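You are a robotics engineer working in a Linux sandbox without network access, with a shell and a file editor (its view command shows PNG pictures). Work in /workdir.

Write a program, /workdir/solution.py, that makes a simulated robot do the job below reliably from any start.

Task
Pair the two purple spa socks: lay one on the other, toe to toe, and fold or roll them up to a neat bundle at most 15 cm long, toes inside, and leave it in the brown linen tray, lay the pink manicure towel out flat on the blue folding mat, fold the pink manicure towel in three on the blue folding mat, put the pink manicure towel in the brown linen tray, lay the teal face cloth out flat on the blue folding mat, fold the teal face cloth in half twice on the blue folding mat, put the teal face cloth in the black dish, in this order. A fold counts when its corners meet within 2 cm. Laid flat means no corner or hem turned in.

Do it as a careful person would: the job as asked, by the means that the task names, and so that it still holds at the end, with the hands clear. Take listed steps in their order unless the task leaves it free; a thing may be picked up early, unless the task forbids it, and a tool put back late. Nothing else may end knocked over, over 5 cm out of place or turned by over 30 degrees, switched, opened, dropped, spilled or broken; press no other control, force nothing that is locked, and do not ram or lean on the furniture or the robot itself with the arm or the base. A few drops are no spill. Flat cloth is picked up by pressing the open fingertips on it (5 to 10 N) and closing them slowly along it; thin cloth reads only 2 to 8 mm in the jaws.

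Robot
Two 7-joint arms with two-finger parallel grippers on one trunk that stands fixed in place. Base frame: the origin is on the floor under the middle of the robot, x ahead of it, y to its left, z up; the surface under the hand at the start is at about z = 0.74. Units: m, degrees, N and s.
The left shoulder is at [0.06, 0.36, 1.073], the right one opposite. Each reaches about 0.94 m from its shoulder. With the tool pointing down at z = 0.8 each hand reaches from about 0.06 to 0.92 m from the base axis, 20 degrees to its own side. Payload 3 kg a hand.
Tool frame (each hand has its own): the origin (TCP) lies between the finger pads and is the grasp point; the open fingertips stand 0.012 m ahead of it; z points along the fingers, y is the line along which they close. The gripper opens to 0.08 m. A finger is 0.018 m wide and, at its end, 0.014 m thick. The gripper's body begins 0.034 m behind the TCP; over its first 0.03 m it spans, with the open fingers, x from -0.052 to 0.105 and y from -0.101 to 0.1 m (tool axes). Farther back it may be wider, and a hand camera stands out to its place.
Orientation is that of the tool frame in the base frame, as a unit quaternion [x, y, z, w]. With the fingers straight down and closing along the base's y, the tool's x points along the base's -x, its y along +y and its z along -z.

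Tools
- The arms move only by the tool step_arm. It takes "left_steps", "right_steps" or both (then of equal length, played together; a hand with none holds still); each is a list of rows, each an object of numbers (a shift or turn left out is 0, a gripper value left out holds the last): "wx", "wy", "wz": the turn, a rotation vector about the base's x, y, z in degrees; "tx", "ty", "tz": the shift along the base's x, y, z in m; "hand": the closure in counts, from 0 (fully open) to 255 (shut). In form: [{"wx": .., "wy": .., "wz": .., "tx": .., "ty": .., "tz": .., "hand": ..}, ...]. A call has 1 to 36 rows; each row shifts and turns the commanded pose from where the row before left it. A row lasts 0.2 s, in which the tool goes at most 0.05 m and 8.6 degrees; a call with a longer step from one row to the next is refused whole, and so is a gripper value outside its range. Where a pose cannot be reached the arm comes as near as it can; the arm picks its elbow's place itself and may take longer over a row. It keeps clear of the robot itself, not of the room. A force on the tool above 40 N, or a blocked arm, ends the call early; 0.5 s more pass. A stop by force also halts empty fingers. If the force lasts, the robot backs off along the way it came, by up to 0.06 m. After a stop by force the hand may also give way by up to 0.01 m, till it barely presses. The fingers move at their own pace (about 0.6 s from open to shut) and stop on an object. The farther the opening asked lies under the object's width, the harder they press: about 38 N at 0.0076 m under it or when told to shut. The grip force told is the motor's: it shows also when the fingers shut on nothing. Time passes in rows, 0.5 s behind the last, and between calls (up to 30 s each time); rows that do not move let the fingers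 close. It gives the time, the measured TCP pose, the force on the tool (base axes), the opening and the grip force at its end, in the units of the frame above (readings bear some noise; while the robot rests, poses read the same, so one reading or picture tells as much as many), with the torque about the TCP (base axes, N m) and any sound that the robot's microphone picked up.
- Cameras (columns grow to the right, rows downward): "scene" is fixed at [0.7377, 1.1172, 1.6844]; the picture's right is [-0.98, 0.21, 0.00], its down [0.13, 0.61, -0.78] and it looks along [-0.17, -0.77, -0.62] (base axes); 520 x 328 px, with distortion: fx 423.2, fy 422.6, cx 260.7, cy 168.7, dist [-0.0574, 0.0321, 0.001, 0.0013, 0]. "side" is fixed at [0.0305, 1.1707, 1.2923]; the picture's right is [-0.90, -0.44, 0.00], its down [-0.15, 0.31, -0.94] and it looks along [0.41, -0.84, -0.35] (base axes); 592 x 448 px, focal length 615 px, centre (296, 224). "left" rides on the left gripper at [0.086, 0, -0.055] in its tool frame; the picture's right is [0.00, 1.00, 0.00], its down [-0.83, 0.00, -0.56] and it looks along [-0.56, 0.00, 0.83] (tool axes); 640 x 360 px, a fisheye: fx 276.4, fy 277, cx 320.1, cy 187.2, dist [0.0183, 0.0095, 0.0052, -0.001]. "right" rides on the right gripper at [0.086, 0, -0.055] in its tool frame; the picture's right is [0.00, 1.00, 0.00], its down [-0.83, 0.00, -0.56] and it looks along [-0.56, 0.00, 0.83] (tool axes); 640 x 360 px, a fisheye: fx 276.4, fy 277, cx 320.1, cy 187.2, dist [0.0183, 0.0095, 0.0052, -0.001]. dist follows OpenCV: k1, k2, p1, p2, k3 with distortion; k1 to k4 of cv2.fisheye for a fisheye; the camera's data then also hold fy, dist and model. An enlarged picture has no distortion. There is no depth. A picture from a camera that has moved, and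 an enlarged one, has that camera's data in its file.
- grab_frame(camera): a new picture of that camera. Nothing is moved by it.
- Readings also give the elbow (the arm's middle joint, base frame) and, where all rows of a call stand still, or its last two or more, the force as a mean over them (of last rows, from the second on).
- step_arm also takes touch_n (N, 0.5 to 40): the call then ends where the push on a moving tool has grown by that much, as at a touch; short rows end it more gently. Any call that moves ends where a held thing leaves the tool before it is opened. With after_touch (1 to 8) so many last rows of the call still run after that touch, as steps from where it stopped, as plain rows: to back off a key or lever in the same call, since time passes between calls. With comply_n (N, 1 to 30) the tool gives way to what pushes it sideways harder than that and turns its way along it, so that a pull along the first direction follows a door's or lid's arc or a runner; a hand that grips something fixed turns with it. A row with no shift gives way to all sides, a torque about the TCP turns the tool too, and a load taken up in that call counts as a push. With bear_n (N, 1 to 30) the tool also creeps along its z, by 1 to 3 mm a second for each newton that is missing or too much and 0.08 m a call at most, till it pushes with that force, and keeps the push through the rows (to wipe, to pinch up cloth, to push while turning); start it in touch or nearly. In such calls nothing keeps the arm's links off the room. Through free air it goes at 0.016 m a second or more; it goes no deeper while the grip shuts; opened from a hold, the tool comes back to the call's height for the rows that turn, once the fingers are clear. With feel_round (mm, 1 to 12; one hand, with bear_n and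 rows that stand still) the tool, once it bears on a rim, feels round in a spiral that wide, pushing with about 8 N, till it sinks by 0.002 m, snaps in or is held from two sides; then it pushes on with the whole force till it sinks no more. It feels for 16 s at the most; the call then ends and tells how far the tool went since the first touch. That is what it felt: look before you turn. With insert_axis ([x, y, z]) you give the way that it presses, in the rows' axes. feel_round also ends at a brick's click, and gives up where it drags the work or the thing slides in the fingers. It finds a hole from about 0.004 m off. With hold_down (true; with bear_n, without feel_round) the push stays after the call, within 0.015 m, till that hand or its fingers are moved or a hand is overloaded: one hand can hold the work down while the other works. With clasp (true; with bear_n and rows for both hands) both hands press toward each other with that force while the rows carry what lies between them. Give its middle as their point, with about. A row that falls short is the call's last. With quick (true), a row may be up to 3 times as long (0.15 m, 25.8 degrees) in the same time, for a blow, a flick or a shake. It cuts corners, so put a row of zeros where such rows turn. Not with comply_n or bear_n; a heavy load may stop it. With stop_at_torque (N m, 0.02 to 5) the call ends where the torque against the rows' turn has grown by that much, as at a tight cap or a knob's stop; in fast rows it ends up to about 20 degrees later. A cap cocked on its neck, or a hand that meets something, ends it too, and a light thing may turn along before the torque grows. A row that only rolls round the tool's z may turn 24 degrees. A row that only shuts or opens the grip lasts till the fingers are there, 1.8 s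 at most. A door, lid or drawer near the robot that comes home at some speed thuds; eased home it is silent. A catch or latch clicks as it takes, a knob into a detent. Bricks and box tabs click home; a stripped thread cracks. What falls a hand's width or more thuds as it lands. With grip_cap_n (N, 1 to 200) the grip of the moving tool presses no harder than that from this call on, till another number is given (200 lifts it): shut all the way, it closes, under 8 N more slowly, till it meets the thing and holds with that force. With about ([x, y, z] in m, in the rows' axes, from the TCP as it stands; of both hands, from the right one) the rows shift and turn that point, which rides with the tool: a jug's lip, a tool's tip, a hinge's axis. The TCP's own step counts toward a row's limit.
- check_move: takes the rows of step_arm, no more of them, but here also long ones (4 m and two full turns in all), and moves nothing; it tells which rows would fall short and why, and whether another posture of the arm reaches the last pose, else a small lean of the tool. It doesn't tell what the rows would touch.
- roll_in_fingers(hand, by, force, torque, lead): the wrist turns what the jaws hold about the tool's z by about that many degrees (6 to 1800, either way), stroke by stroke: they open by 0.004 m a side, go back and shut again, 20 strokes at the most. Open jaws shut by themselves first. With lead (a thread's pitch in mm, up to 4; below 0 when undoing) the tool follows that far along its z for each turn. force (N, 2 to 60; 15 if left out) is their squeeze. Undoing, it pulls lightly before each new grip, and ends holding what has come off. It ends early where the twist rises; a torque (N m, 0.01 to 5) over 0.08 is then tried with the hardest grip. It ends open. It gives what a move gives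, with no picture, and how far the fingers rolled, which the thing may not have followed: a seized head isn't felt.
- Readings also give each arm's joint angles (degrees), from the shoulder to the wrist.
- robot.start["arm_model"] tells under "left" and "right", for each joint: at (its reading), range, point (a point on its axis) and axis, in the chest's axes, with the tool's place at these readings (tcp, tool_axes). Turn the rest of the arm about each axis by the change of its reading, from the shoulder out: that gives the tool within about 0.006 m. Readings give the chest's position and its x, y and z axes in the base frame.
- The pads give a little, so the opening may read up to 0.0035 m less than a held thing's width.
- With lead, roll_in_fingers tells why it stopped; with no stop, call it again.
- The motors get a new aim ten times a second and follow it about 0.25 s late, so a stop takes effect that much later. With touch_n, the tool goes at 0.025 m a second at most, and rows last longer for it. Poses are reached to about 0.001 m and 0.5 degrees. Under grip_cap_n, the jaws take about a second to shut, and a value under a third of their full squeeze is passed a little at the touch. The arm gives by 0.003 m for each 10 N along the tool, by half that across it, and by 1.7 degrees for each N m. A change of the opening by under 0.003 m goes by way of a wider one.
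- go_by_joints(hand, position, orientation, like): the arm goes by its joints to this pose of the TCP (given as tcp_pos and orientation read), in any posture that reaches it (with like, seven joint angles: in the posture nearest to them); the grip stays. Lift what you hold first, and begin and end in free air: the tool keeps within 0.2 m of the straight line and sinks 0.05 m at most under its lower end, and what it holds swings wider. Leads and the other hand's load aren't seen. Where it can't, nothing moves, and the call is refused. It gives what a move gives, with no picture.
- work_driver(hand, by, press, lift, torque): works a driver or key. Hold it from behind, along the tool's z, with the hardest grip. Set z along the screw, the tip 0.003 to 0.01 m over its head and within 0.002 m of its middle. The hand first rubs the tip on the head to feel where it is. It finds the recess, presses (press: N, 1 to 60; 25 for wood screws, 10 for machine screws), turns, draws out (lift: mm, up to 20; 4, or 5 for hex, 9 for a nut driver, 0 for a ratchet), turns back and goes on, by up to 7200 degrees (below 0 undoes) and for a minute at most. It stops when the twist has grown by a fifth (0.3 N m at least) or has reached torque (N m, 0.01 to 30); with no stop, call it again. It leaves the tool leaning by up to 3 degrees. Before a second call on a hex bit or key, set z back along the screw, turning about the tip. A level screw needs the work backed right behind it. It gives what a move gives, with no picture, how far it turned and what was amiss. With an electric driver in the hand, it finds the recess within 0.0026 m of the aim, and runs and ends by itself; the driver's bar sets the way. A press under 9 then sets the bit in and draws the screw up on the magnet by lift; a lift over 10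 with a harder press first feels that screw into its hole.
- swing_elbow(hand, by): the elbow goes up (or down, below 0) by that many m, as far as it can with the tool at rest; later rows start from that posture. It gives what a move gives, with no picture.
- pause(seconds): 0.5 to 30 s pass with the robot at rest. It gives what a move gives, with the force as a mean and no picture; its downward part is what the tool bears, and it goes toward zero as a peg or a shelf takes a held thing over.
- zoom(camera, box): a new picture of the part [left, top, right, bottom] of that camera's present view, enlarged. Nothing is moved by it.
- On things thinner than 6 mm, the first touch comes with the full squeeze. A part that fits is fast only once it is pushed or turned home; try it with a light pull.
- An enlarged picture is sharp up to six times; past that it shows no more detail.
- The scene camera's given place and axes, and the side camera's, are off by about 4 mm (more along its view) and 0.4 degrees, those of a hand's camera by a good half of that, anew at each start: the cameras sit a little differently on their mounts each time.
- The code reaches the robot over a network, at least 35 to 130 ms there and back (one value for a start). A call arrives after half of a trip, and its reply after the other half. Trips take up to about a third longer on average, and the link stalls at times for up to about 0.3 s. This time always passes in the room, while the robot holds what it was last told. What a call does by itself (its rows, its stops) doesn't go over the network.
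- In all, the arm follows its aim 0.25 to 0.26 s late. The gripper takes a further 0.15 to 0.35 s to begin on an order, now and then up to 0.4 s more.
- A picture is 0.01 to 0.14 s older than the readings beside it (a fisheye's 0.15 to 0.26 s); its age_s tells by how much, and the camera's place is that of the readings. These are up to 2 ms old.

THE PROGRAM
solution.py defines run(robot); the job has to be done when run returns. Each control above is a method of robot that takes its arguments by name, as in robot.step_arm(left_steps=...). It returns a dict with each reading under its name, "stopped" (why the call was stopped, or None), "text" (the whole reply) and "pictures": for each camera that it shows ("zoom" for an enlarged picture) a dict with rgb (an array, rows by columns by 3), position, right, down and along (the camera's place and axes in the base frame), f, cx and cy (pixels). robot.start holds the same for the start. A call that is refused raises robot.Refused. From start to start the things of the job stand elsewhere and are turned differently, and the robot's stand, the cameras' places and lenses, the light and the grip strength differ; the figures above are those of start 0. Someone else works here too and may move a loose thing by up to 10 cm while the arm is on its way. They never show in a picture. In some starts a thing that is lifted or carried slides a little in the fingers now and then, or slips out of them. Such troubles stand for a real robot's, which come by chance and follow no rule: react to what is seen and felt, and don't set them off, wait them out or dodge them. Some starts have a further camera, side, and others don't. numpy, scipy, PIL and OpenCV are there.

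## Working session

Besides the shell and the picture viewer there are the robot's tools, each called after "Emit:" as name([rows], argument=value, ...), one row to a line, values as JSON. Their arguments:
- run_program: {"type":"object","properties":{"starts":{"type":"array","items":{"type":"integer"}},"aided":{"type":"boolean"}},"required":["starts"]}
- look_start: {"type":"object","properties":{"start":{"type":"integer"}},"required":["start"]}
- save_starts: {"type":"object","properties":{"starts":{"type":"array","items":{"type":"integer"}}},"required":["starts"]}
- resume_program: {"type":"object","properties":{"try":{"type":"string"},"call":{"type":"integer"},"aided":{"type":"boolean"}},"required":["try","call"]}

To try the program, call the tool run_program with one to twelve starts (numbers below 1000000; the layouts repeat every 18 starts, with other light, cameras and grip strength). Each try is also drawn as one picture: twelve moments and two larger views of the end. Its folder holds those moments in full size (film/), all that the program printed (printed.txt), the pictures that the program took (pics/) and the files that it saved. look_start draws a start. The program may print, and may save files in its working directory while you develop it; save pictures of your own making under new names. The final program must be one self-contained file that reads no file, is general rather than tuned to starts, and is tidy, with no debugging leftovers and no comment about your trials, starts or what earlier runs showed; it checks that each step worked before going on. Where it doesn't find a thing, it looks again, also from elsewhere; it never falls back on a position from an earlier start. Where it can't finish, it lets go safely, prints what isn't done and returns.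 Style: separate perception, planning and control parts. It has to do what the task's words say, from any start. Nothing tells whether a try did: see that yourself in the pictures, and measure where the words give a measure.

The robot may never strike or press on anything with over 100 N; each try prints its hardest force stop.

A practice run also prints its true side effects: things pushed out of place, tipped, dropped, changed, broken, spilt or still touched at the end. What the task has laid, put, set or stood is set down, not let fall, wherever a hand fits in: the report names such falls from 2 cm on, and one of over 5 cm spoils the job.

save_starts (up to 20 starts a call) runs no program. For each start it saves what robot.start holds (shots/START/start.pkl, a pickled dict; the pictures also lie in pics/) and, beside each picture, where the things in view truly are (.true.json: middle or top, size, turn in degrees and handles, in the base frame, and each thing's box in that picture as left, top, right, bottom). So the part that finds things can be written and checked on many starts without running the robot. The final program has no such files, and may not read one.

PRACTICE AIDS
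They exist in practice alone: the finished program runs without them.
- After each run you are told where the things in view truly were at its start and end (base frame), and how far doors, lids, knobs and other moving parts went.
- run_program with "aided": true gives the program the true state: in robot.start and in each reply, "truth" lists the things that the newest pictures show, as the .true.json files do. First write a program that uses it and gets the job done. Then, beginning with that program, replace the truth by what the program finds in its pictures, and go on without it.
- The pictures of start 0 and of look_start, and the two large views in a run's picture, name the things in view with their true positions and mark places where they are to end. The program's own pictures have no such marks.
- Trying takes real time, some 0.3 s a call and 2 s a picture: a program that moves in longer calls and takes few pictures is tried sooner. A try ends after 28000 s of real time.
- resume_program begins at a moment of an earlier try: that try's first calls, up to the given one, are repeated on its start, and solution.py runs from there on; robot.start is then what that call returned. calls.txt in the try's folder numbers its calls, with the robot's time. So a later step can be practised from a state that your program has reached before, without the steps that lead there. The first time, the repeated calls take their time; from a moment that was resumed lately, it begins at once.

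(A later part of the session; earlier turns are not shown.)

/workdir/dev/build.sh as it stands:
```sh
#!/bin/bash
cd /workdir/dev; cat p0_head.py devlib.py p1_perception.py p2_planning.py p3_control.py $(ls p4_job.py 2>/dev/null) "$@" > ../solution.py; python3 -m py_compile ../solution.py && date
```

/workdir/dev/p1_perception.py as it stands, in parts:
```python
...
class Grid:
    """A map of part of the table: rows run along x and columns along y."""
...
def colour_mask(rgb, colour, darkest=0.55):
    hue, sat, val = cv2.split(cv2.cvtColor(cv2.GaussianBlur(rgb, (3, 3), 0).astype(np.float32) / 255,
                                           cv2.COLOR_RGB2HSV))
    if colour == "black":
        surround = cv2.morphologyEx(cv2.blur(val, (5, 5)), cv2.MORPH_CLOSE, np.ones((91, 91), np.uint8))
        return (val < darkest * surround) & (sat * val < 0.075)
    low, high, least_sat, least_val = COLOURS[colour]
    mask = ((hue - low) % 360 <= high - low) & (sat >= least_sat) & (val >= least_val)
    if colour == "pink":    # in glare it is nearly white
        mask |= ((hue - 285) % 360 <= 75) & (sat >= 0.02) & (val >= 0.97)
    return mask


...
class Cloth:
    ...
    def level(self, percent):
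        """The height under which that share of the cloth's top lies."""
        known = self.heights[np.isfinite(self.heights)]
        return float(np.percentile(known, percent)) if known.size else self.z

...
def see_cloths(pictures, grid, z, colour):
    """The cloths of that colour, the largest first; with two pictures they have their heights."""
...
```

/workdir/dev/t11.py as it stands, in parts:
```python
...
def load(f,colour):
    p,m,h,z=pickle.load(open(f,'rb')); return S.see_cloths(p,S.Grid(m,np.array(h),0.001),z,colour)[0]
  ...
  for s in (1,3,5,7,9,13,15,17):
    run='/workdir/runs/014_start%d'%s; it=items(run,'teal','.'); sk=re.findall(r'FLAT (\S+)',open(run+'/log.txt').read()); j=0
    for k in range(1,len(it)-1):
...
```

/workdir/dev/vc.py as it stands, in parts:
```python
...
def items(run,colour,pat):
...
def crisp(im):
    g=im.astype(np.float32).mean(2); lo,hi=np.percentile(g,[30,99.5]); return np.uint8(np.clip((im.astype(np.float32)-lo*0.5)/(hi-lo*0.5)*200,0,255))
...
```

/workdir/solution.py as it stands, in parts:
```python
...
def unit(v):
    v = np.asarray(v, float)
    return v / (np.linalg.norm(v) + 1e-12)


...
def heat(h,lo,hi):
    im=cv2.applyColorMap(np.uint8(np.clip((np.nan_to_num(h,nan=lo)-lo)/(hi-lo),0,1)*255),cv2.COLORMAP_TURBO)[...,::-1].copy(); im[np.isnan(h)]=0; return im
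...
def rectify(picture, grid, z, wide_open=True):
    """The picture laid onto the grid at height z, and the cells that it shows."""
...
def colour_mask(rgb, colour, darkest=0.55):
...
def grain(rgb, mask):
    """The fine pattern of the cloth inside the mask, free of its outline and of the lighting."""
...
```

View /workdir/v/a.png

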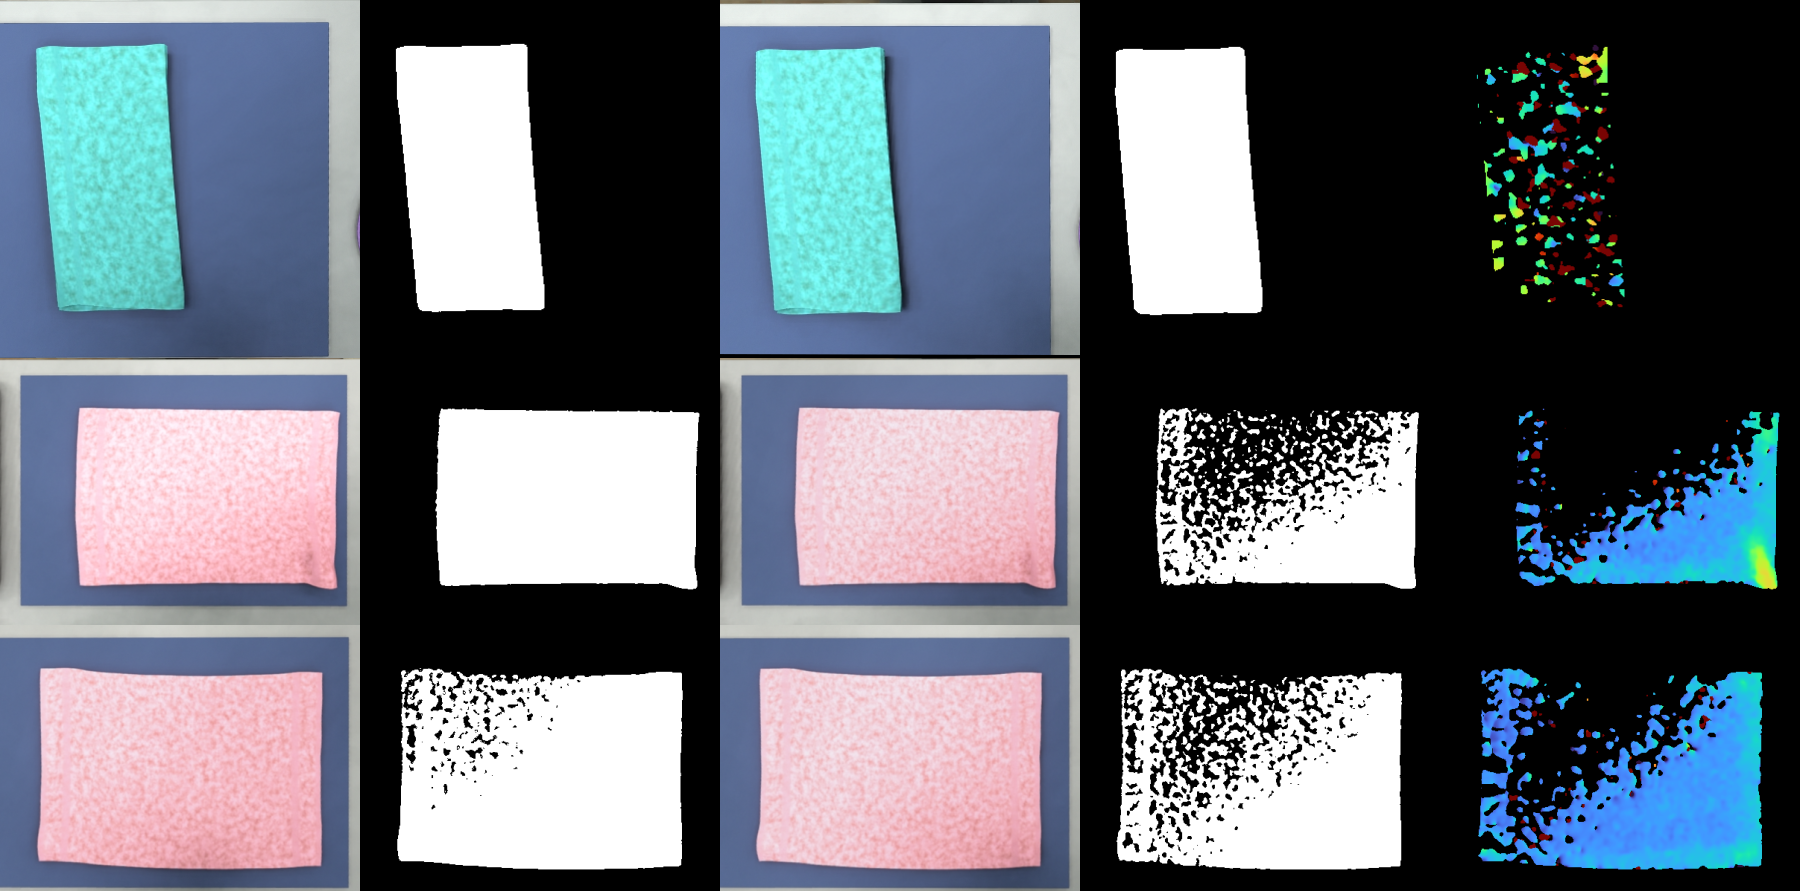

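```bash
cd /workdir/dev && awk '$1>195 && $1<209' /workdir/runs/014_start13/trace.txt | cut -c1-230; grep -n "" /workdir/runs/014_start13/calls.txt | awk -F'[ ]+' '{print}' | sed -n 1,3p; python3 - <<'EOF'
import sys,glob,pickle,re,numpy as np,cv2
sys.path.insert(0,'/workdir'); import solution as S
from solution import *
from vc import items
f=[f for f,l in items('/workdir/runs/014_start13','teal','.') if l=='7fold'][0]
p,m,h,z=pickle.load(open(f,'rb'))
for q in p: print({k:v for k,v in q.items() if k!='rgb'})
# table colours
out=[]
for n in list(range(18))+list(range(900,920)):
    s=pickle.load(open('/workdir/shots/%d/start.pkl'%n,'rb'))
    for c in ('left','right'):
        rgb=s['pictures'][c]['rgb']; hue,sat,val=cv2.split(cv2.cvtColor(cv2.GaussianBlur(rgb,(3,3),0).astype(np.float32)/255,cv2.COLOR_RGB2HSV))
        mk=(sat<0.16)&(val>0.55); med=np.median(rgb[mk],0); weak=((hue-285)%360<=80)&(sat>=0.05)&(val>0.8)&(sat<0.14)
        out.append((int(weak.sum()),n,c,med.tolist()))
print(sorted(out)[::-1][:12]); print(sorted(out,key=lambda o:-(o[3][0]-o[3][1]))[:6]); print(sorted(out,key=lambda o:-(o[3][0]+o[3][2]-2*o[3][1]))[:6])
EOF
```

```text
196.4 l [0.58, -0.13, 0.84, -179.3, 22.48, -0.61] lean 0.05 [23, 63, 30, 58, -12, 80, -134] r [0.35, -0.14, 0.84, 0.67, 15.16, -7.61] lean 0.02 [102, -1, -68, 161, -57, 18, 89]
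202.9 l [0.52, 0.1, 1.05, -0.12, -21.9, -0.02] lean 0.01 [16, 10, 10, 107, 8, 83, 24] r [0.42, -0.46, 1.08, 29.91, 0.22, -0.06] lean 0.28 [58, -66, -57, 144, -50, 88, -2]
204.7 l [0.52, 0.0, 1.05, -0.12, -22.26, -0.02] lean 0.02 [21, 20, 14, 95, 8, 85, 33] r [0.42, -0.46, 1.08, 29.91, 0.22, -0.06] lean 0.28 [57, -67, -56, 144, -50, 89, -2]
1:1 2.8 s step_arm
2:2 2.9 s grab_frame
3:3 6.5 s step_arm
{'position': array([0.4659, 0.0049, 1.1279]), 'right': array([0.0014, 1.    , 0.0006]), 'down': array([ 0.9792, -0.0016,  0.2028]), 'along': array([ 0.2028,  0.0004, -0.9792]), 'f': 572.4, 'cx': 318.6, 'cy': 497.7, 'age_s': 0.205}
{'position': array([0.4642, 0.1045, 1.1327]), 'right': array([0.0018, 1.    , 0.0005]), 'down': array([ 0.9773, -0.0019,  0.2119]), 'along': array([ 0.2119,  0.0001, -0.9773]), 'f': 571.6, 'cx': 498.9, 'cy': 514.8, 'age_s': 0.183}
[(38, 8, 'left', [179.0, 184.0, 178.0]), (38, 4, 'right', [197.0, 204.0, 202.0]), (31, 3, 'right', [171.0, 181.0, 181.0]), (0, 919, 'right', [150.0, 160.0, 157.0]), (0, 919, 'left', [154.0, 159.0, 153.0]), (0, 918, 'right', [151.0, 158.0, 153.0]), (0, 918, 'left', [149.0, 158.0, 154.0]), (0, 917, 'right', [169.0, 179.0, 175.0]), (0, 917, 'left', [148.0, 158.0, 156.0]), (0, 916, 'right', [180.0, 184.0, 177.0]), (0, 916, 'left', [153.0, 158.0, 153.0]), (0, 915, 'right', [175.0, 179.0, 170.0])]
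[(0, 0, 'left', [160.0, 156.0, 145.0]), (0, 909, 'right', [169.0, 168.0, 161.0]), (0, 17, 'right', [192.0, 192.0, 180.0]), (0, 900, 'right', [181.0, 181.0, 177.0]), (0, 914, 'left', [164.0, 164.0, 152.0]), (0, 2, 'right', [163.0, 165.0, 152.0])]
[(0, 15, 'left', [160.0, 163.0, 164.0]), (0, 5, 'right', [150.0, 161.0, 168.0]), (0, 900, 'right', [181.0, 181.0, 177.0]), (0, 15, 'right', [178.0, 181.0, 179.0]), (0, 906, 'right', [155.0, 160.0, 160.0]), (0, 907, 'left', [151.0, 153.0, 149.0])]
```

```bash
cd /workdir/runs; for s in 0 2 4 12; do echo "== $s"; grep -h "pinch\|lag\|check\|stopped\|half\|bundle " 014_start$s/log.txt | cut -c1-150 | head -14; done; echo; awk '$1>38 && $1<95' 014_start4/trace.txt | sed 's/ r \[.*//' | cut -c1-150; python3 - <<'EOF'
import pickle
s=pickle.load(open('/workdir/shots/0/start.pkl','rb'))
for j in s['arm_model']['left']['joints'] if isinstance(s['arm_model']['left'],dict) and 'joints' in s['arm_model']['left'] else [s['arm_model']['left']]: print(j)
print([n for n in range(18) if 'side' in pickle.load(open('/workdir/shots/%d/start.pkl'%n,'rb'))['pictures']])
EOF
```

```text
== 0
[22|58s] pinch {'left': (0.7542, 0.0039, 10.5, 7.1)}
[45|170s] pinch {'left': (0.7541, 0.0036, 38.0, 6.4)}
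[69|295s] pinch {'left': (0.7571, 0.004, 37.9, 5.5)}
[80|355s] pic 4 purple_half
[80|355s] half 0.3381551763037766 0.14881800323697694 [-0.1098  0.1897]
[91|407s] pinch {'left': (0.7544, 0.0055, 10.1, 5.6)}
[102|476s] pic 5 purple_half
[102|476s] half 0.2159053442968015 0.09451194654542384 [-0.0168  0.195 ]
[112|558s] pinch {'left': (0.76, 0.0084, 15.7, 7.1)}
[123|629s] bundle 1 0.11299526441504101 0.10071556098844751 0.13570641144135004 0.7797002532482148 0.7930574673116207
[123|629s] STEP put the bundle in the brown linen tray
[137|746s] pinch {'left': (0.7603, 0.0191, 37.1, 6.5)}
[152|954s] bundle 1 0.11062480199455585 0.09529391637020918 0.11567863085659831 0.787190928965807 0.7960286259632559
[166|1043s] pinch {'right': (0.764, 0.0179, 36.5, 7.0)}
== 2
[24|60s] pinch {'left': (0.7542, 0.0054, 6.7, 5.2)}
[49|174s] pinch {'left': (0.7541, 0.0037, 7.8, 8.2)}
[73|284s] pinch {'left': (0.7572, 0.0044, 31.3, 5.4)}
[84|350s] pic 4 purple_half
[84|350s] half 0.21848892896298333 0.10412190612651626 [-0.0199  0.1902]
[93|419s] pinch {'left': (0.7607, 0.0073, 27.5, 5.6)}
[104|487s] bundle 1 0.12060675325728724 0.11886232103389752 0.138963511091102 0.7834420689940453 0.7886743513196707
[104|487s] STEP put the bundle in the brown linen tray
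[118|617s] pinch {'left': (0.7578, 0.0191, 31.1, 7.9)}
[131|889s] bundle 1 0.1252332147018258 0.1144090443641382 0.1439180131994387 0.7808403283357621 0.8059658227963374
[148|991s] pinch {'right': (0.7567, 0.0149, 30.7, 6.1)}
[161|1128s] bundle 1 0.1322455630827416 0.09964563173766185 0.13682676062164417 0.7880004395632132 0.7994910628318787
[189|1187s] pinch {'left': (0.7695, 0.0143, 15.7, 5.7)}
[218|1334s] pinch {'left': (0.7589, 0.0054, 21.1, 5.5), 'right': (0.7663, 0.0079, 18.6, 8.4)}
== 4
[22|55s] pinch {'left': (0.7542, 0.0033, 25.4, 6.8)}
[46|167s] pinch {'left': (0.7542, 0.0026, 31.0, 4.9)}
[58|247s] lag {'left': array([ 0.   ,  0.001, -0.016])} {'left': (array([ 0.31,  0.35,  0.82, 63.76, -5.9 , 20.99]), 0.249)}
[60|249s] lag {'left': array([-0.22 , -0.115, -0.345]), 'right': array([0., 0., 0.])} {'left': (array([  0.53,   0.46,   1.15,   0.  , -22.  ,   0.  ]
[60|250s] check left hand would fall short: row 1, 2, 3, 4 (row 1: joint 5, 6 at its end (1 is at the shoulder); short by 0.091 m and 12.0 degrees; an
[62|252s] lag {'left': array([-0.   ,  0.   , -0.065])} {'left': (array([ 0.31,  0.35,  0.87, 63.51, -8.07, 23.4 ]), 0.259)}
[82|304s] pinch {'left': (0.7584, 0.0032, 30.7, 8.4)}
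[95|361s] pic 4 purple_half
[95|361s] half 0.3632977451375678 0.15734270691182878 [-0.1179  0.1973]
[104|405s] pinch {'left': (0.7569, 0.0017, 30.8, 3.0)}
[115|476s] pic 5 purple_half
[115|476s] half 0.22189818622579796 0.0967765006608082 [-0.0277  0.186 ]
[125|556s] pinch {'left': (0.7604, 0.0083, 27.1, 7.7)}
[135|624s] bundle 1 0.11833686270663113 0.10642950925986867 0.1364160493238376 0.7795427097380162 0.7936130543023349
== 12
[22|51s] pinch {'left': (0.7544, 0.0035, 27.7, 4.5)}
[47|182s] pinch {'left': (0.7543, 0.0044, 9.0, 5.5)}
[74|303s] pinch {'left': (0.7575, 0.0038, 27.4, 7.1)}
[86|354s] pic 4 purple_half
[86|354s] half 0.34907219932807615 0.1559772614013492 [-0.1143  0.1971]
[98|408s] pinch {'left': (0.756, 0.0043, 28.1, 5.5)}
[108|480s] pic 5 purple_half
[108|480s] half 0.21578404936141574 0.09866187318304609 [-0.0069  0.2006]
[119|559s] pinch {'left': (0.7604, 0.0092, 27.7, 4.6)}
[137|648s] bundle 1 0.11434502153692327 0.11241352176032476 0.136111150567348 0.7823076452165842 0.7905965536206961
[137|648s] STEP put the bundle in the brown linen tray
[153|804s] pinch {'left': (0.7569, 0.0162, 28.3, 7.2)}
[168|1006s] bundle 1 0.16909609947186746 0.1316185097862498 0.17576810588046712 0.782319249689579 0.8058304012581706
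[192|1109s] pinch {'left': (0.7635, 0.0076, 4.0, 6.9)}

40.8 l [0.38, 0.46, 0.82, 27.84, -3.02, -2.68] lean 0.00 [-15, 1, -2, 166, 12, 16, -1]
42.0 l [0.38, 0.46, 0.76, 27.54, 0.01, -2.83] lean 0.00 [-24, 17, 11, 163, 31, -1, -16]
43.8 l [0.38, 0.46, 0.75, 27.77, 0.2, -2.53] lean 0.00 [-23, 19, 11, 163, 31, -2, -16]
45.6 l [0.39, 0.44, 0.75, 27.91, 0.09, -2.97] lean 0.00 [-20, 19, 12, 162, 32, -2, -13]
51.2 l [0.33, 0.34, 0.76, 63.44, -0.19, 0.12] lean 0.00 [4, 14, 1, 174, 1, -7, 67]
52.5 l [0.33, 0.34, 0.76, 63.44, -0.19, 0.12] lean 0.00 [4, 14, 1, 173, 2, -8, 67]
54.0 l [0.31, 0.35, 0.76, 63.76, 0.1, -0.06] lean 0.01 [-16, 17, 30, 174, 45, -12, 33]
56.9 l [0.31, 0.35, 0.8, 63.51, -4.43, 15.17] lean 0.03 [-10, 26, 19, 140, 163, -33, -94]
57.9 l [0.31, 0.35, 0.8, 63.51, -4.43, 15.17] lean 0.03 [-10, 26, 19, 140, 163, -33, -94]
59.2 l [0.31, 0.35, 0.8, 63.51, -4.43, 15.17] lean 0.03 [-11, 26, 19, 140, 163, -33, -94]
60.2 l [0.31, 0.35, 0.8, 63.51, -4.43, 15.17] lean 0.03 [-11, 26, 19, 140, 163, -33, -94]
61.2 l [0.31, 0.35, 0.81, 63.51, -4.43, 15.17] lean 0.02 [-11, 25, 19, 140, 164, -33, -94]
62.2 l [0.31, 0.35, 0.8, 63.51, -4.43, 15.17] lean 0.03 [-11, 26, 19, 140, 163, -33, -94]
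69.6 l [0.53, 0.46, 1.15, 0.34, -21.9, -0.05] lean 0.00 [26, 0, -36, 104, -4, 97, -10]
71.6 l [0.53, 0.36, 1.15, -0.12, -21.79, -0.02] lean 0.00 [30, -2, -30, 106, -1, 97, 0]
76.5 l [0.32, 0.35, 0.83, -116.82, 18.89, -16.16] lean 0.05 [71, -10, -76, 166, -3, 40, -120]
78.0 l [0.32, 0.35, 0.76, -116.21, 13.61, -4.02] lean 0.11 [58, 17, -45, 166, 69, 26, -171]
79.8 l [0.31, 0.35, 0.76, -116.24, 13.64, -3.76] lean 0.11 [58, 18, -43, 165, 72, 26, -174]
81.8 l [0.34, 0.33, 0.76, -115.89, 13.51, -4.0] lean 0.12 [58, 20, -42, 161, 70, 28, -169]
84.5 l [0.56, 0.32, 0.77, -61.75, 0.47, -0.12] lean 0.17 [57, 42, -46, 129, 61, 34, -99]
86.2 l [0.58, 0.33, 0.77, -61.59, 0.33, -0.34] lean 0.17 [56, 44, -48, 127, 60, 36, -99]
88.0 l [0.62, 0.35, 0.84, -61.59, 0.43, -0.28] lean 0.16 [56, 40, -56, 122, 50, 45, -94]
91.0 l [0.53, 0.42, 1.15, -0.07, -22.26, 0.22] lean 0.16 [74, 37, -100, 104, 25, 104, -33]
92.9 l [0.53, 0.32, 1.15, -0.17, -22.15, -0.27] lean 0.18 [84, 41, -102, 103, 31, 108, -25]
{'at': [15.66, -9.48, 5.06, 129.53, 0.95, 59.94, 20.1], 'range': [[-164.0, 164.0], [-99.0, 99.0], [-164.0, 164.0], [6.0, 174.0], [-164.0, 164.0], [-33.0, 179.0], [-209.0, 119.0]], 'point': [[0.06, 0.36, 0.0], [0.06, 0.36, 0.0], [0.0099, 0.374, 0.3117], [0.086, 0.3452, 0.3252], [0.4362, 0.2151, 0.2041], [0.4362, 0.2151, 0.2041], [0.5188, 0.1847, 0.097]], 'axis': [[0.0, 0.0, -1.0], [0.2699, 0.9629, 0.0], [0.1585, -0.0444, -0.9864], [0.3526, 0.9357, 0.0145], [-0.8122, 0.2983, 0.5014], [0.3448, 0.9387, 0.0001], [0.0004, -0.0003, 1.0]], 'slides': [False, False, False, False, False, False, False], 'tcp': [0.5187, 0.1848, -0.003], 'tool_axes': [[-1.0, 0.0013, 0.0004], [0.0013, 1.0, 0.0003], [-0.0004, 0.0003, -1.0]]}
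[0, 1, 2, 3, 4, 5, 6, 7, 8, 9, 10, 11, 12, 13, 14, 15, 16, 17]
```

```bash
cd /workdir/dev && python3 - <<'EOF'
s=open('p1_perception.py').read()
s=s.replace('''        mask |= ((hue - 285) % 360 <= 75) & (sat >= 0.02) & (val >= 0.97)''','''        mask |= ((hue - 285) % 360 <= 77) & (sat >= 0.035) & (val >= 0.8)''')
open('p1_perception.py','w').write(s)
EOF
./build.sh r12.py; cat > t15.py <<'EOF'
import sys,glob,pickle,re,numpy as np,cv2
sys.path.insert(0,'/workdir'); import solution as S
from solution import *
from vc import items,crisp
S.note=lambda *a:None
ims=[]
for s in (0,2,4,12):
    for f,lab in items('/workdir/runs/014_start%d'%s,'purple','pairing|half')[2:4]:
        p,m,h,z=pickle.load(open(f,'rb')); c=see_cloths(p,Grid(m,np.array(h),0.001),z,'purple')[0]
        im=np.hstack([crisp(c.rgb),heat(c.heights,0.74,0.765)]); k=min(470/im.shape[1],460/im.shape[0]); im=cv2.resize(im,None,fx=k,fy=k,interpolation=cv2.INTER_AREA)
        o=np.zeros((460,470,3),np.uint8); o[:im.shape[0],:im.shape[1]]=im; cv2.putText(o,'%d '%s+lab+' %.3f %.3f %.2f'%(c.level(25),c.level(97),np.isfinite(c.heights).sum()/c.shape.mask.sum()),(3,455),0,0.45,(255,255,0),1); ims.append(o)
ims+=[ims[0]*0]*(-len(ims)%4); cv2.imwrite('/workdir/v/a.png',np.vstack([np.hstack(ims[i:i+4]) for i in range(0,len(ims),4)])[...,::-1])
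for colour in ('purple','pink','teal'):
    fr=[]
    for f in sorted(glob.glob('/workdir/runs/014_*/d*_%s.pkl'%colour)):
        p,m,h,z=pickle.load(open(f,'rb')); c=see_cloths(p,Grid(m,np.array(h),0.001),z,colour)
        if c: fr.append(round(np.isfinite(c[0].heights).sum()/c[0].shape.mask.sum(),2))
    print(colour,len(fr),[float(x) for x in sorted(fr)[:12]])
EOF
python3 t15.py
```

```text
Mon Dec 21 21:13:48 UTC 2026
purple 42 [0.64, 0.66, 0.74, 0.77, 0.8, 0.81, 0.86, 0.87, 0.89, 0.9, 0.9, 0.91]
pink 34 [0.88, 0.88, 0.89, 0.94, 0.95, 0.96, 0.96, 0.96, 0.98, 0.98, 0.98, 0.98]
teal 145 [0.22, 0.9, 0.9, 0.9, 0.9, 0.91, 0.91, 0.91, 0.92, 0.93, 0.93, 0.93]
```

View /workdir/v/a.png

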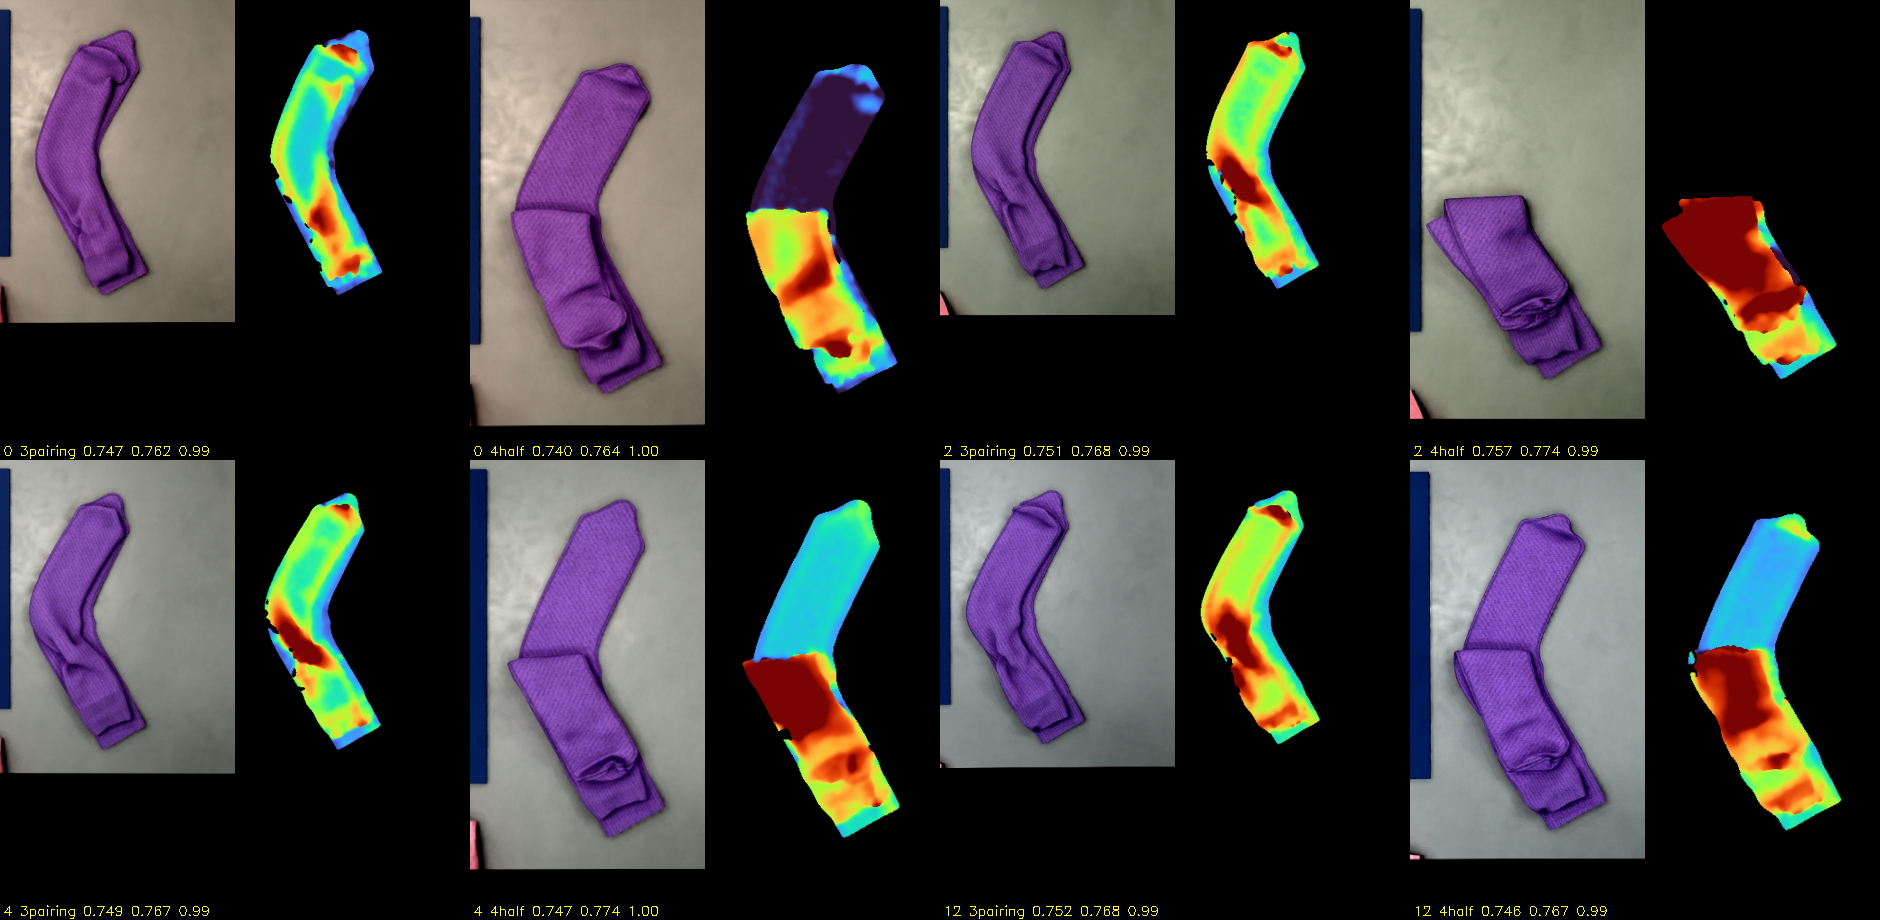

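```bash
cd /workdir/dev && cat > t16.py <<'EOF'
import sys,glob,pickle,re,numpy as np,cv2
sys.path.insert(0,'/workdir'); import solution as S
from solution import *
from vc import items
S.note=lambda *a:None
R=[]
for run in sorted(glob.glob('/workdir/runs/014_*')):
  for colour in ('purple','pink','teal'):
    for f,lab in items(run,colour,'.'):
        p,m,h,z=pickle.load(open(f,'rb')); g=Grid(m,np.array(h),0.001)
        V=[rectify(q,g,z) for q in p]; M=[colour_mask(r,colour)&s for r,s in V]; P=[grain(v[0],mk) for v,mk in zip(V,M)]
        n=14; a=P[0][n:-n,n:-n]; r=cv2.matchTemplate(P[1],a,cv2.TM_CCORR_NORMED); _,sc,_,(cx,cy)=cv2.minMaxLoc(r)
        if 0<cy<2*n: dy=cy-n+0.5*(r[cy-1,cx]-r[cy+1,cx])/(r[cy-1,cx]+r[cy+1,cx]-2*r[cy,cx])
        else: dy=99
        c=see_cloths(p,g,z,colour)[0]
        ang=np.degrees(np.arccos(np.clip(unit(p[0]['along'])@unit(p[1]['along']),-1,1)))
        R.append((abs(dy),run[-7:],lab,colour,round(float(dy),1),round(sc,2),round(c.level(10),4),round(ang,2),(p[1]['position']-p[0]['position']).round(4).tolist()))
R.sort(reverse=True)
for r in R[:14]: print(*r[1:])
print(np.percentile([r[0] for r in R],[50,75,90,95]))
print('lowest'); 
for r in sorted(R,key=lambda r:r[6])[:10]: print(*r[1:])
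EOF
python3 t16.py; awk '$1>70 && $1<81' /workdir/runs/014_start0/trace.txt | sed 's/ r \[.*//'
```

```text
_start0 6bundle purple -13.0 0.19 0.7534 0.01 [0.0014, 0.1, -0.0016]
_start0 10moved purple 7.0 0.11 0.7837 0.96 [0.0008, -0.1006, 0.0018]
start12 8moved purple 6.6 0.09 0.7599 0.21 [0.0016, 0.099, 0.0023]
_start2 9moved purple -5.5 0.08 0.7605 0.37 [-0.0005, -0.104, -0.0006]
start13 7fold teal 2.9 0.88 0.7504 0.53 [-0.0017, 0.0996, 0.0048]
start12 6bundle purple 1.2 0.32 0.7699 0.08 [-0.001, 0.096, -0.0019]
start12 9pairing purple 1.2 0.22 0.764 0.56 [0.0009, 0.1039, -0.005]
start13 6spread teal 1.0 0.91 0.7468 0.54 [0.0007, 0.0981, -0.0004]
_start2 7moved purple 1.0 0.1 0.7556 0.68 [-0.0044, 0.0969, -0.0014]
_start1 14look teal 1.0 0.25 0.7576 0.01 [-0.0011, 0.1022, 0.0019]
start12 12pairing purple 1.0 0.43 0.7468 0.26 [-0.0046, 0.0993, 0.004]
start17 5fold teal -0.9 0.72 0.7604 0.46 [-0.0009, 0.1007, 0.0001]
start12 11pairing purple 0.9 0.41 0.744 0.17 [-0.0005, 0.1024, -0.0023]
_start2 19stowed pink -0.8 0.72 0.7563 0.67 [-0.0009, -0.101, 0.003]
[0.1984 0.3999 0.6812 0.9299]
lowest
_start0 4half purple -0.4 0.55 0.7395 0.54 [0.0014, 0.0977, -0.0004]
_start0 1pairing purple -0.4 0.9 0.7411 0.02 [-0.0011, 0.1018, -0.0056]
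_start0 2pairing purple -0.0 0.69 0.7422 0.03 [0.0028, 0.0976, 0.0035]
_start0 16stroked pink 0.4 0.92 0.7434 0.57 [0.002, 0.0986, 0.0007]
_start0 13spread pink 0.2 0.84 0.7434 0.03 [-0.0002, 0.1005, -0.0045]
start12 11pairing purple 0.9 0.41 0.744 0.17 [-0.0005, 0.1024, -0.0023]
start13 19spread teal 0.5 0.9 0.7441 0.16 [-0.0009, 0.0991, -0.0017]
_start0 3pairing purple 0.7 0.69 0.7442 0.58 [-0.0064, 0.1024, 0.0028]
_start0 15spread pink -0.3 0.92 0.7443 0.01 [-0.0005, 0.0962, 0.0013]
start12 10pairing purple 0.4 0.52 0.7444 0.09 [-0.0019, 0.0974, -0.0011]
71.9 l [0.61, 0.32, 0.77, -61.85, 0.22, -0.14] lean 0.09 [32, 37, -25, 122, 34, 28, -81]
73.1 l [0.63, 0.33, 0.77, -62.01, 0.18, -0.29] lean 0.09 [31, 38, -25, 119, 33, 30, -81]
74.8 l [0.67, 0.35, 0.84, -62.01, 0.22, -0.14] lean 0.08 [31, 35, -31, 112, 27, 40, -79]
77.8 l [0.58, 0.42, 1.15, 0.27, -22.26, 0.17] lean 0.05 [46, 15, -58, 94, 7, 100, -14]
79.7 l [0.58, 0.32, 1.15, 0.24, -21.79, 0.05] lean 0.05 [55, 13, -57, 95, 10, 100, -4]
```

```bash
cd /workdir; grep -n "CARRY spine" -A6 runs/014_start*/log.txt | grep "pic\|RESULT\|pinch" | cut -c1-200; python3 - <<'EOF'
import glob,re,cv2,numpy as np,json
ims=[]
for run in sorted(glob.glob('/workdir/runs/014_*')):
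    L=open(run+'/log.txt').read().split('\n')
    for i,l in enumerate(L):
        if 'CARRY spine' in l:
            for k in re.findall(r'pic (\d+) ','\n'.join(L[i:i+7]))[:2]:
                f=glob.glob(run+'/m%03d_*'%int(k))[0]; ims.append(cv2.resize(cv2.imread(f),(380,340)))
ims+=[ims[0]*0]*(-len(ims)%4); cv2.imwrite('/workdir/v/a.png',np.vstack([np.hstack(ims[i:i+4]) for i in range(0,len(ims),4)]))
for n in range(18):
    T={}
    for f in glob.glob('/workdir/shots/%d/pics/*.true.json'%n):
        j=json.load(open(f)); j=j if isinstance(j,list) else j.get('things',j)
        for t in j: T[t['name']]=t
    m=[t for k,t in T.items() if 'mat' in k][0]; g=lambda t:np.array(t.get('middle') or t.get('top'))[:2]
    print(n,g(m),[(k[:14],(g(t)-g(m)).round(2).tolist(),t.get('turn')) for k,t in T.items() if not re.search('mat|sock|towel|cloth',k)])
EOF
```

```text
runs/014_start17/log.txt-74-[317|845s] pinch {'right': (0.767, 0.0116, 34.0, 6.6)}
runs/014_start17/log.txt-75-[319|857s] pic 14 carried
runs/014_start17/log.txt-76-[329|884s] pic 15 teal_spine
runs/014_start17/log.txt-78-[329|884s] RESULT carry spine mat True 0.1793 0.1734 [0.13  0.132 0.137 0.131] [-0.012  0.001] None
runs/014_start3/log.txt-90-[505|1443s] pinch {'right': (0.7671, 0.0126, 28.7, 6.2)}
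runs/014_start3/log.txt-91-[507|1459s] pic 20 carried
runs/014_start3/log.txt-92-[518|1492s] pic 21 teal_spine
runs/014_start3/log.txt-94-[518|1492s] RESULT carry spine mat True 0.181 0.1782 [0.131 0.133 0.143 0.134] [-0.01   0.001] None
runs/014_start9/log.txt-35-[152|386s] pinch {'right': (0.7666, 0.0148, 23.5, 6.3)}
runs/014_start9/log.txt-36-[154|398s] pic 7 carried
runs/014_start9/log.txt-37-[164|426s] pic 8 teal_spine
runs/014_start9/log.txt-39-[164|426s] RESULT carry spine mat True 0.1826 0.1753 [0.13  0.135 0.142 0.134] [-0.017  0.005] None
runs/014_start9/log.txt-40-[168|436s] pic 9 teal_lookTraceback (most recent call last):
  File "<stdin>", line 16, in <module>
  File "<stdin>", line 15, in <lambda>
IndexError: too many indices for array: array is 0-dimensional, but 1 were indexed
```

View /workdir/v/a.png

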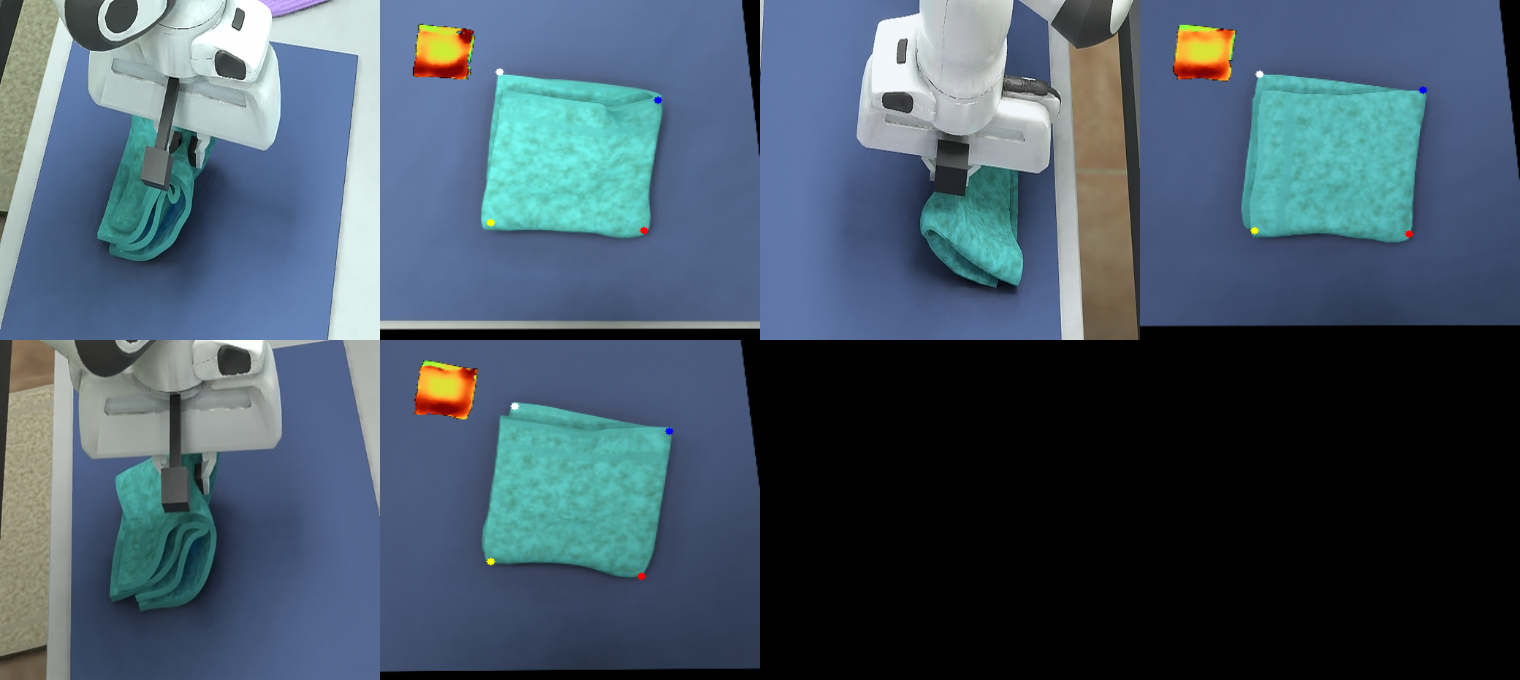

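```bash
cd /workdir/runs; grep -h "check \|stopped\|no option\|refused" 014_start*/log.txt | sed 's/^\[[^]]*\] //' | cut -c1-140 | sed 's/row [0-9, ]*(/(/; s/[0-9.]* m and.*//' | sort | uniq -c | sort -rn | head -20; echo; grep -c "lag" 014_start*/log.txt | tr '\n' ' '; echo; grep "lag" 014_start{1,3,5,7,9,13,15,17}/log.txt | sed 's/array//g; s/log.txt//' | cut -c1-250 | head -20; grep -h "elbow\|  now" 014_start{3,9,17}/log.txt | cut -c1-90 | head -40
```

```text
      5 stopped: stopped in (right hand): the arm was blocked (forearm on the other arm); the commanded pose is now the measured one
      3 stopped: stopped in (left hand): the arm was blocked (arm near the other arm); the commanded pose is now the measured one
      3 check left hand would fall short: (row 5: the arm would meet the other arm; short by 
      3 check left hand would fall short: (row 2: the arm would meet the other arm; short by 
      2 check left hand would fall short: (row 4: the arm would meet the other arm; short by 
      1 no option [0.791  0.2742] [0.7823 0.1632]
      1 no option [ 0.5109 -0.013 ] [0.4391 0.089 ]
      1 no option [ 0.402  -0.0097] [ 0.4002 -0.116 ]
      1 check right hand would fall short: (row 4: joint 1 at its end (1 is at the shoulder); short by 
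      1 check left hand would fall short: (row 6: the arm would meet the other arm; short by 
      1 check left hand would fall short: (row 1: joint 5, 6 at its end (1 is at the shoulder); short by 

014_start0/log.txt:1 014_start1/log.txt:1 014_start12/log.txt:0 014_start13/log.txt:1 014_start15/log.txt:2 014_start17/log.txt:0 014_start2/log.txt:1 014_start3/log.txt:0 014_start4/log.txt:6 014_start5/log.txt:0 014_start7/log.txt:4 014_start9/log.txt:0 
014_start1/:[389|1085s] lag {'left': ([ 0.001, -0.002,  0.039]), 'right': ([-0.  ,  0.  ,  0.03])} {'left': (([  0.32,   0.11,   0.77, -85.73,   1.56,   0.  ]), 0.284), 'right': (([ 0.33, -0.1 ,  0.77, 94.27,  1.56,  0.  ]), 0.306)}
014_start7/:[137|389s] lag {'left': ([-0.052,  0.016, -0.089]), 'right': ([-0.007,  0.041, -0.078])} {'left': (([  0.5 ,   0.09,   0.94, -73.51,   6.05,   0.  ]), 0.413), 'right': (([  0.54,  -0.04,   0.94, 106.49,   6.05,   0.  ]), 0.483)}
014_start7/:[169|473s] lag {'left': ([-0.015,  0.029, -0.098]), 'right': ([-0.054,  0.048, -0.11 ])} {'left': (([   0.51,    0.07,    0.94, -104.31,   16.71,    0.  ]), 0.438), 'right': (([ 0.49, -0.02,  0.94, 75.69, 16.71,  0.  ]), 0.42)}
014_start7/:[237|678s] lag {'left': ([ 0.109, -0.041, -0.04 ]), 'right': ([-0.064, -0.179, -0.038])} {'left': (([ 0.41,  0.16,  1.  ,  0.  , 22.  ,  0.  ]), 0.27), 'right': (([  0.56,   0.16,   1.  , 180.  ,  18.9 ,  -3.26]), 0.691)}
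014_start7/:[240|688s] lag {'left': ([-0.   ,  0.001,  0.084]), 'right': ([0.001, 0.001, 0.087])} {'left': (([   0.52,    0.12,    0.83, -101.21,    4.98,   -0.08]), 0.43), 'right': (([ 0.49, -0.01,  0.83, 76.15,  5.83,  0.38]), 0.454)}
014_start13/:[300|915s] lag {'left': ([-0.001,  0.041, -0.   ]), 'right': ([ 0.001, -0.001, -0.001])} {'left': (([  0.53,  -0.08,   1.08,   0.  , -22.  ,   0.  ]), 0.658), 'right': (([ 0.42, -0.46,  1.08, 30.  ,  0.  ,  0.  ]), 0.357)}
014_start15/:[337|973s] lag {'left': ([-0.11 ,  0.005, -0.037]), 'right': ([-0.088,  0.003, -0.029])} {'left': (([  0.65,   0.08,   1.  , -90.  ,   0.  ,   0.  ]), 0.585), 'right': (([ 0.65, -0.08,  1.  , 90.  ,  0.  ,  0.  ]), 0.585)}
014_start15/:[388|1096s] lag {'left': ([-0.002, -0.008,  0.082]), 'right': ([-0.017, -0.049,  0.049])} {'left': (([  0.54,  -0.04,   0.83, -98.21,   9.04,   0.  ]), 0.528), 'right': (([ 0.53, -0.16,  0.85, 81.79,  9.04,  0.  ]), 0.407)}
[312|878s] elbow left 0.119 [0.7, 49.2, 69.7, 73.9, -25.3, 95.3, 65.7]
[314|880s]   now 0.047 [21.2, 32.3, 31.7, 74.7, 0.7, 91.3, 50.9]
[73|200s] elbow left 0.109 [-14.1, 32.1, 66.1, 92.9, -12.2, 87.8, 54.0]
[75|202s]   now 0.038 [11.3, 19.1, 31.7, 93.1, 4.6, 86.8, 42.0]
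[117|290s] elbow right 0.292 [61.2, -71.1, -57.1, 142.8, -52.5, 93.2, 0.6]
[120|294s]   now 0.058 [2.7, -32.8, -16.6, 147.8, -9.8, 64.5, -37.2]
[244|655s] elbow right 0.097 [15.0, -35.7, -27.5, 147.7, -17.4, 65.6, -30.8]
[246|656s]   now 0.077 [9.4, -34.3, -22.6, 147.9, -14.0, 64.7, -33.7]
[100|250s] elbow left 0.192 [-80.9, -53.0, 92.1, 97.4, 55.2, 105.7, 4.7]
[102|253s]   now 0.043 [-113.1, -17.2, 145.7, 101.0, 21.2, 84.6, 26.5]
[102|253s] elbow right 0.293 [60.8, -70.7, -57.1, 143.0, -52.6, 92.6, 0.3]
[105|255s]   now 0.033 [-4.2, -31.9, -10.4, 147.9, -6.1, 63.6, -40.4]
[221|597s] elbow left 0.09 [-97.7, -34.0, 123.9, 82.6, 37.6, 98.2, 24.9]
[222|599s]   now 0.048 [-112.2, -26.5, 145.7, 83.5, 26.6, 93.3, 31.1]
[250|677s] elbow left 0.127 [-90.7, -44.7, 107.7, 80.7, 49.2, 105.4, 18.9]
[252|679s]   now 0.052 [-112.1, -26.8, 145.5, 83.1, 26.7, 93.7, 30.9]
[280|748s] elbow left 0.179 [-87.4, -54.6, 93.3, 91.8, 55.7, 108.1, 3.3]
[283|750s]   now 0.039 [-122.6, -19.5, 152.7, 95.6, 19.3, 86.7, 25.5]
[283|750s] elbow right 0.287 [60.6, -70.1, -57.0, 142.8, -52.1, 92.6, 0.4]
[285|753s]   now 0.07 [8.2, -33.7, -21.5, 147.5, -13.2, 65.2, -34.1]
[306|816s] elbow right 0.095 [14.7, -35.4, -27.3, 147.6, -17.0, 65.6, -30.9]
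[307|817s]   now 0.074 [9.3, -34.0, -22.4, 147.8, -13.7, 64.7, -33.7]
```

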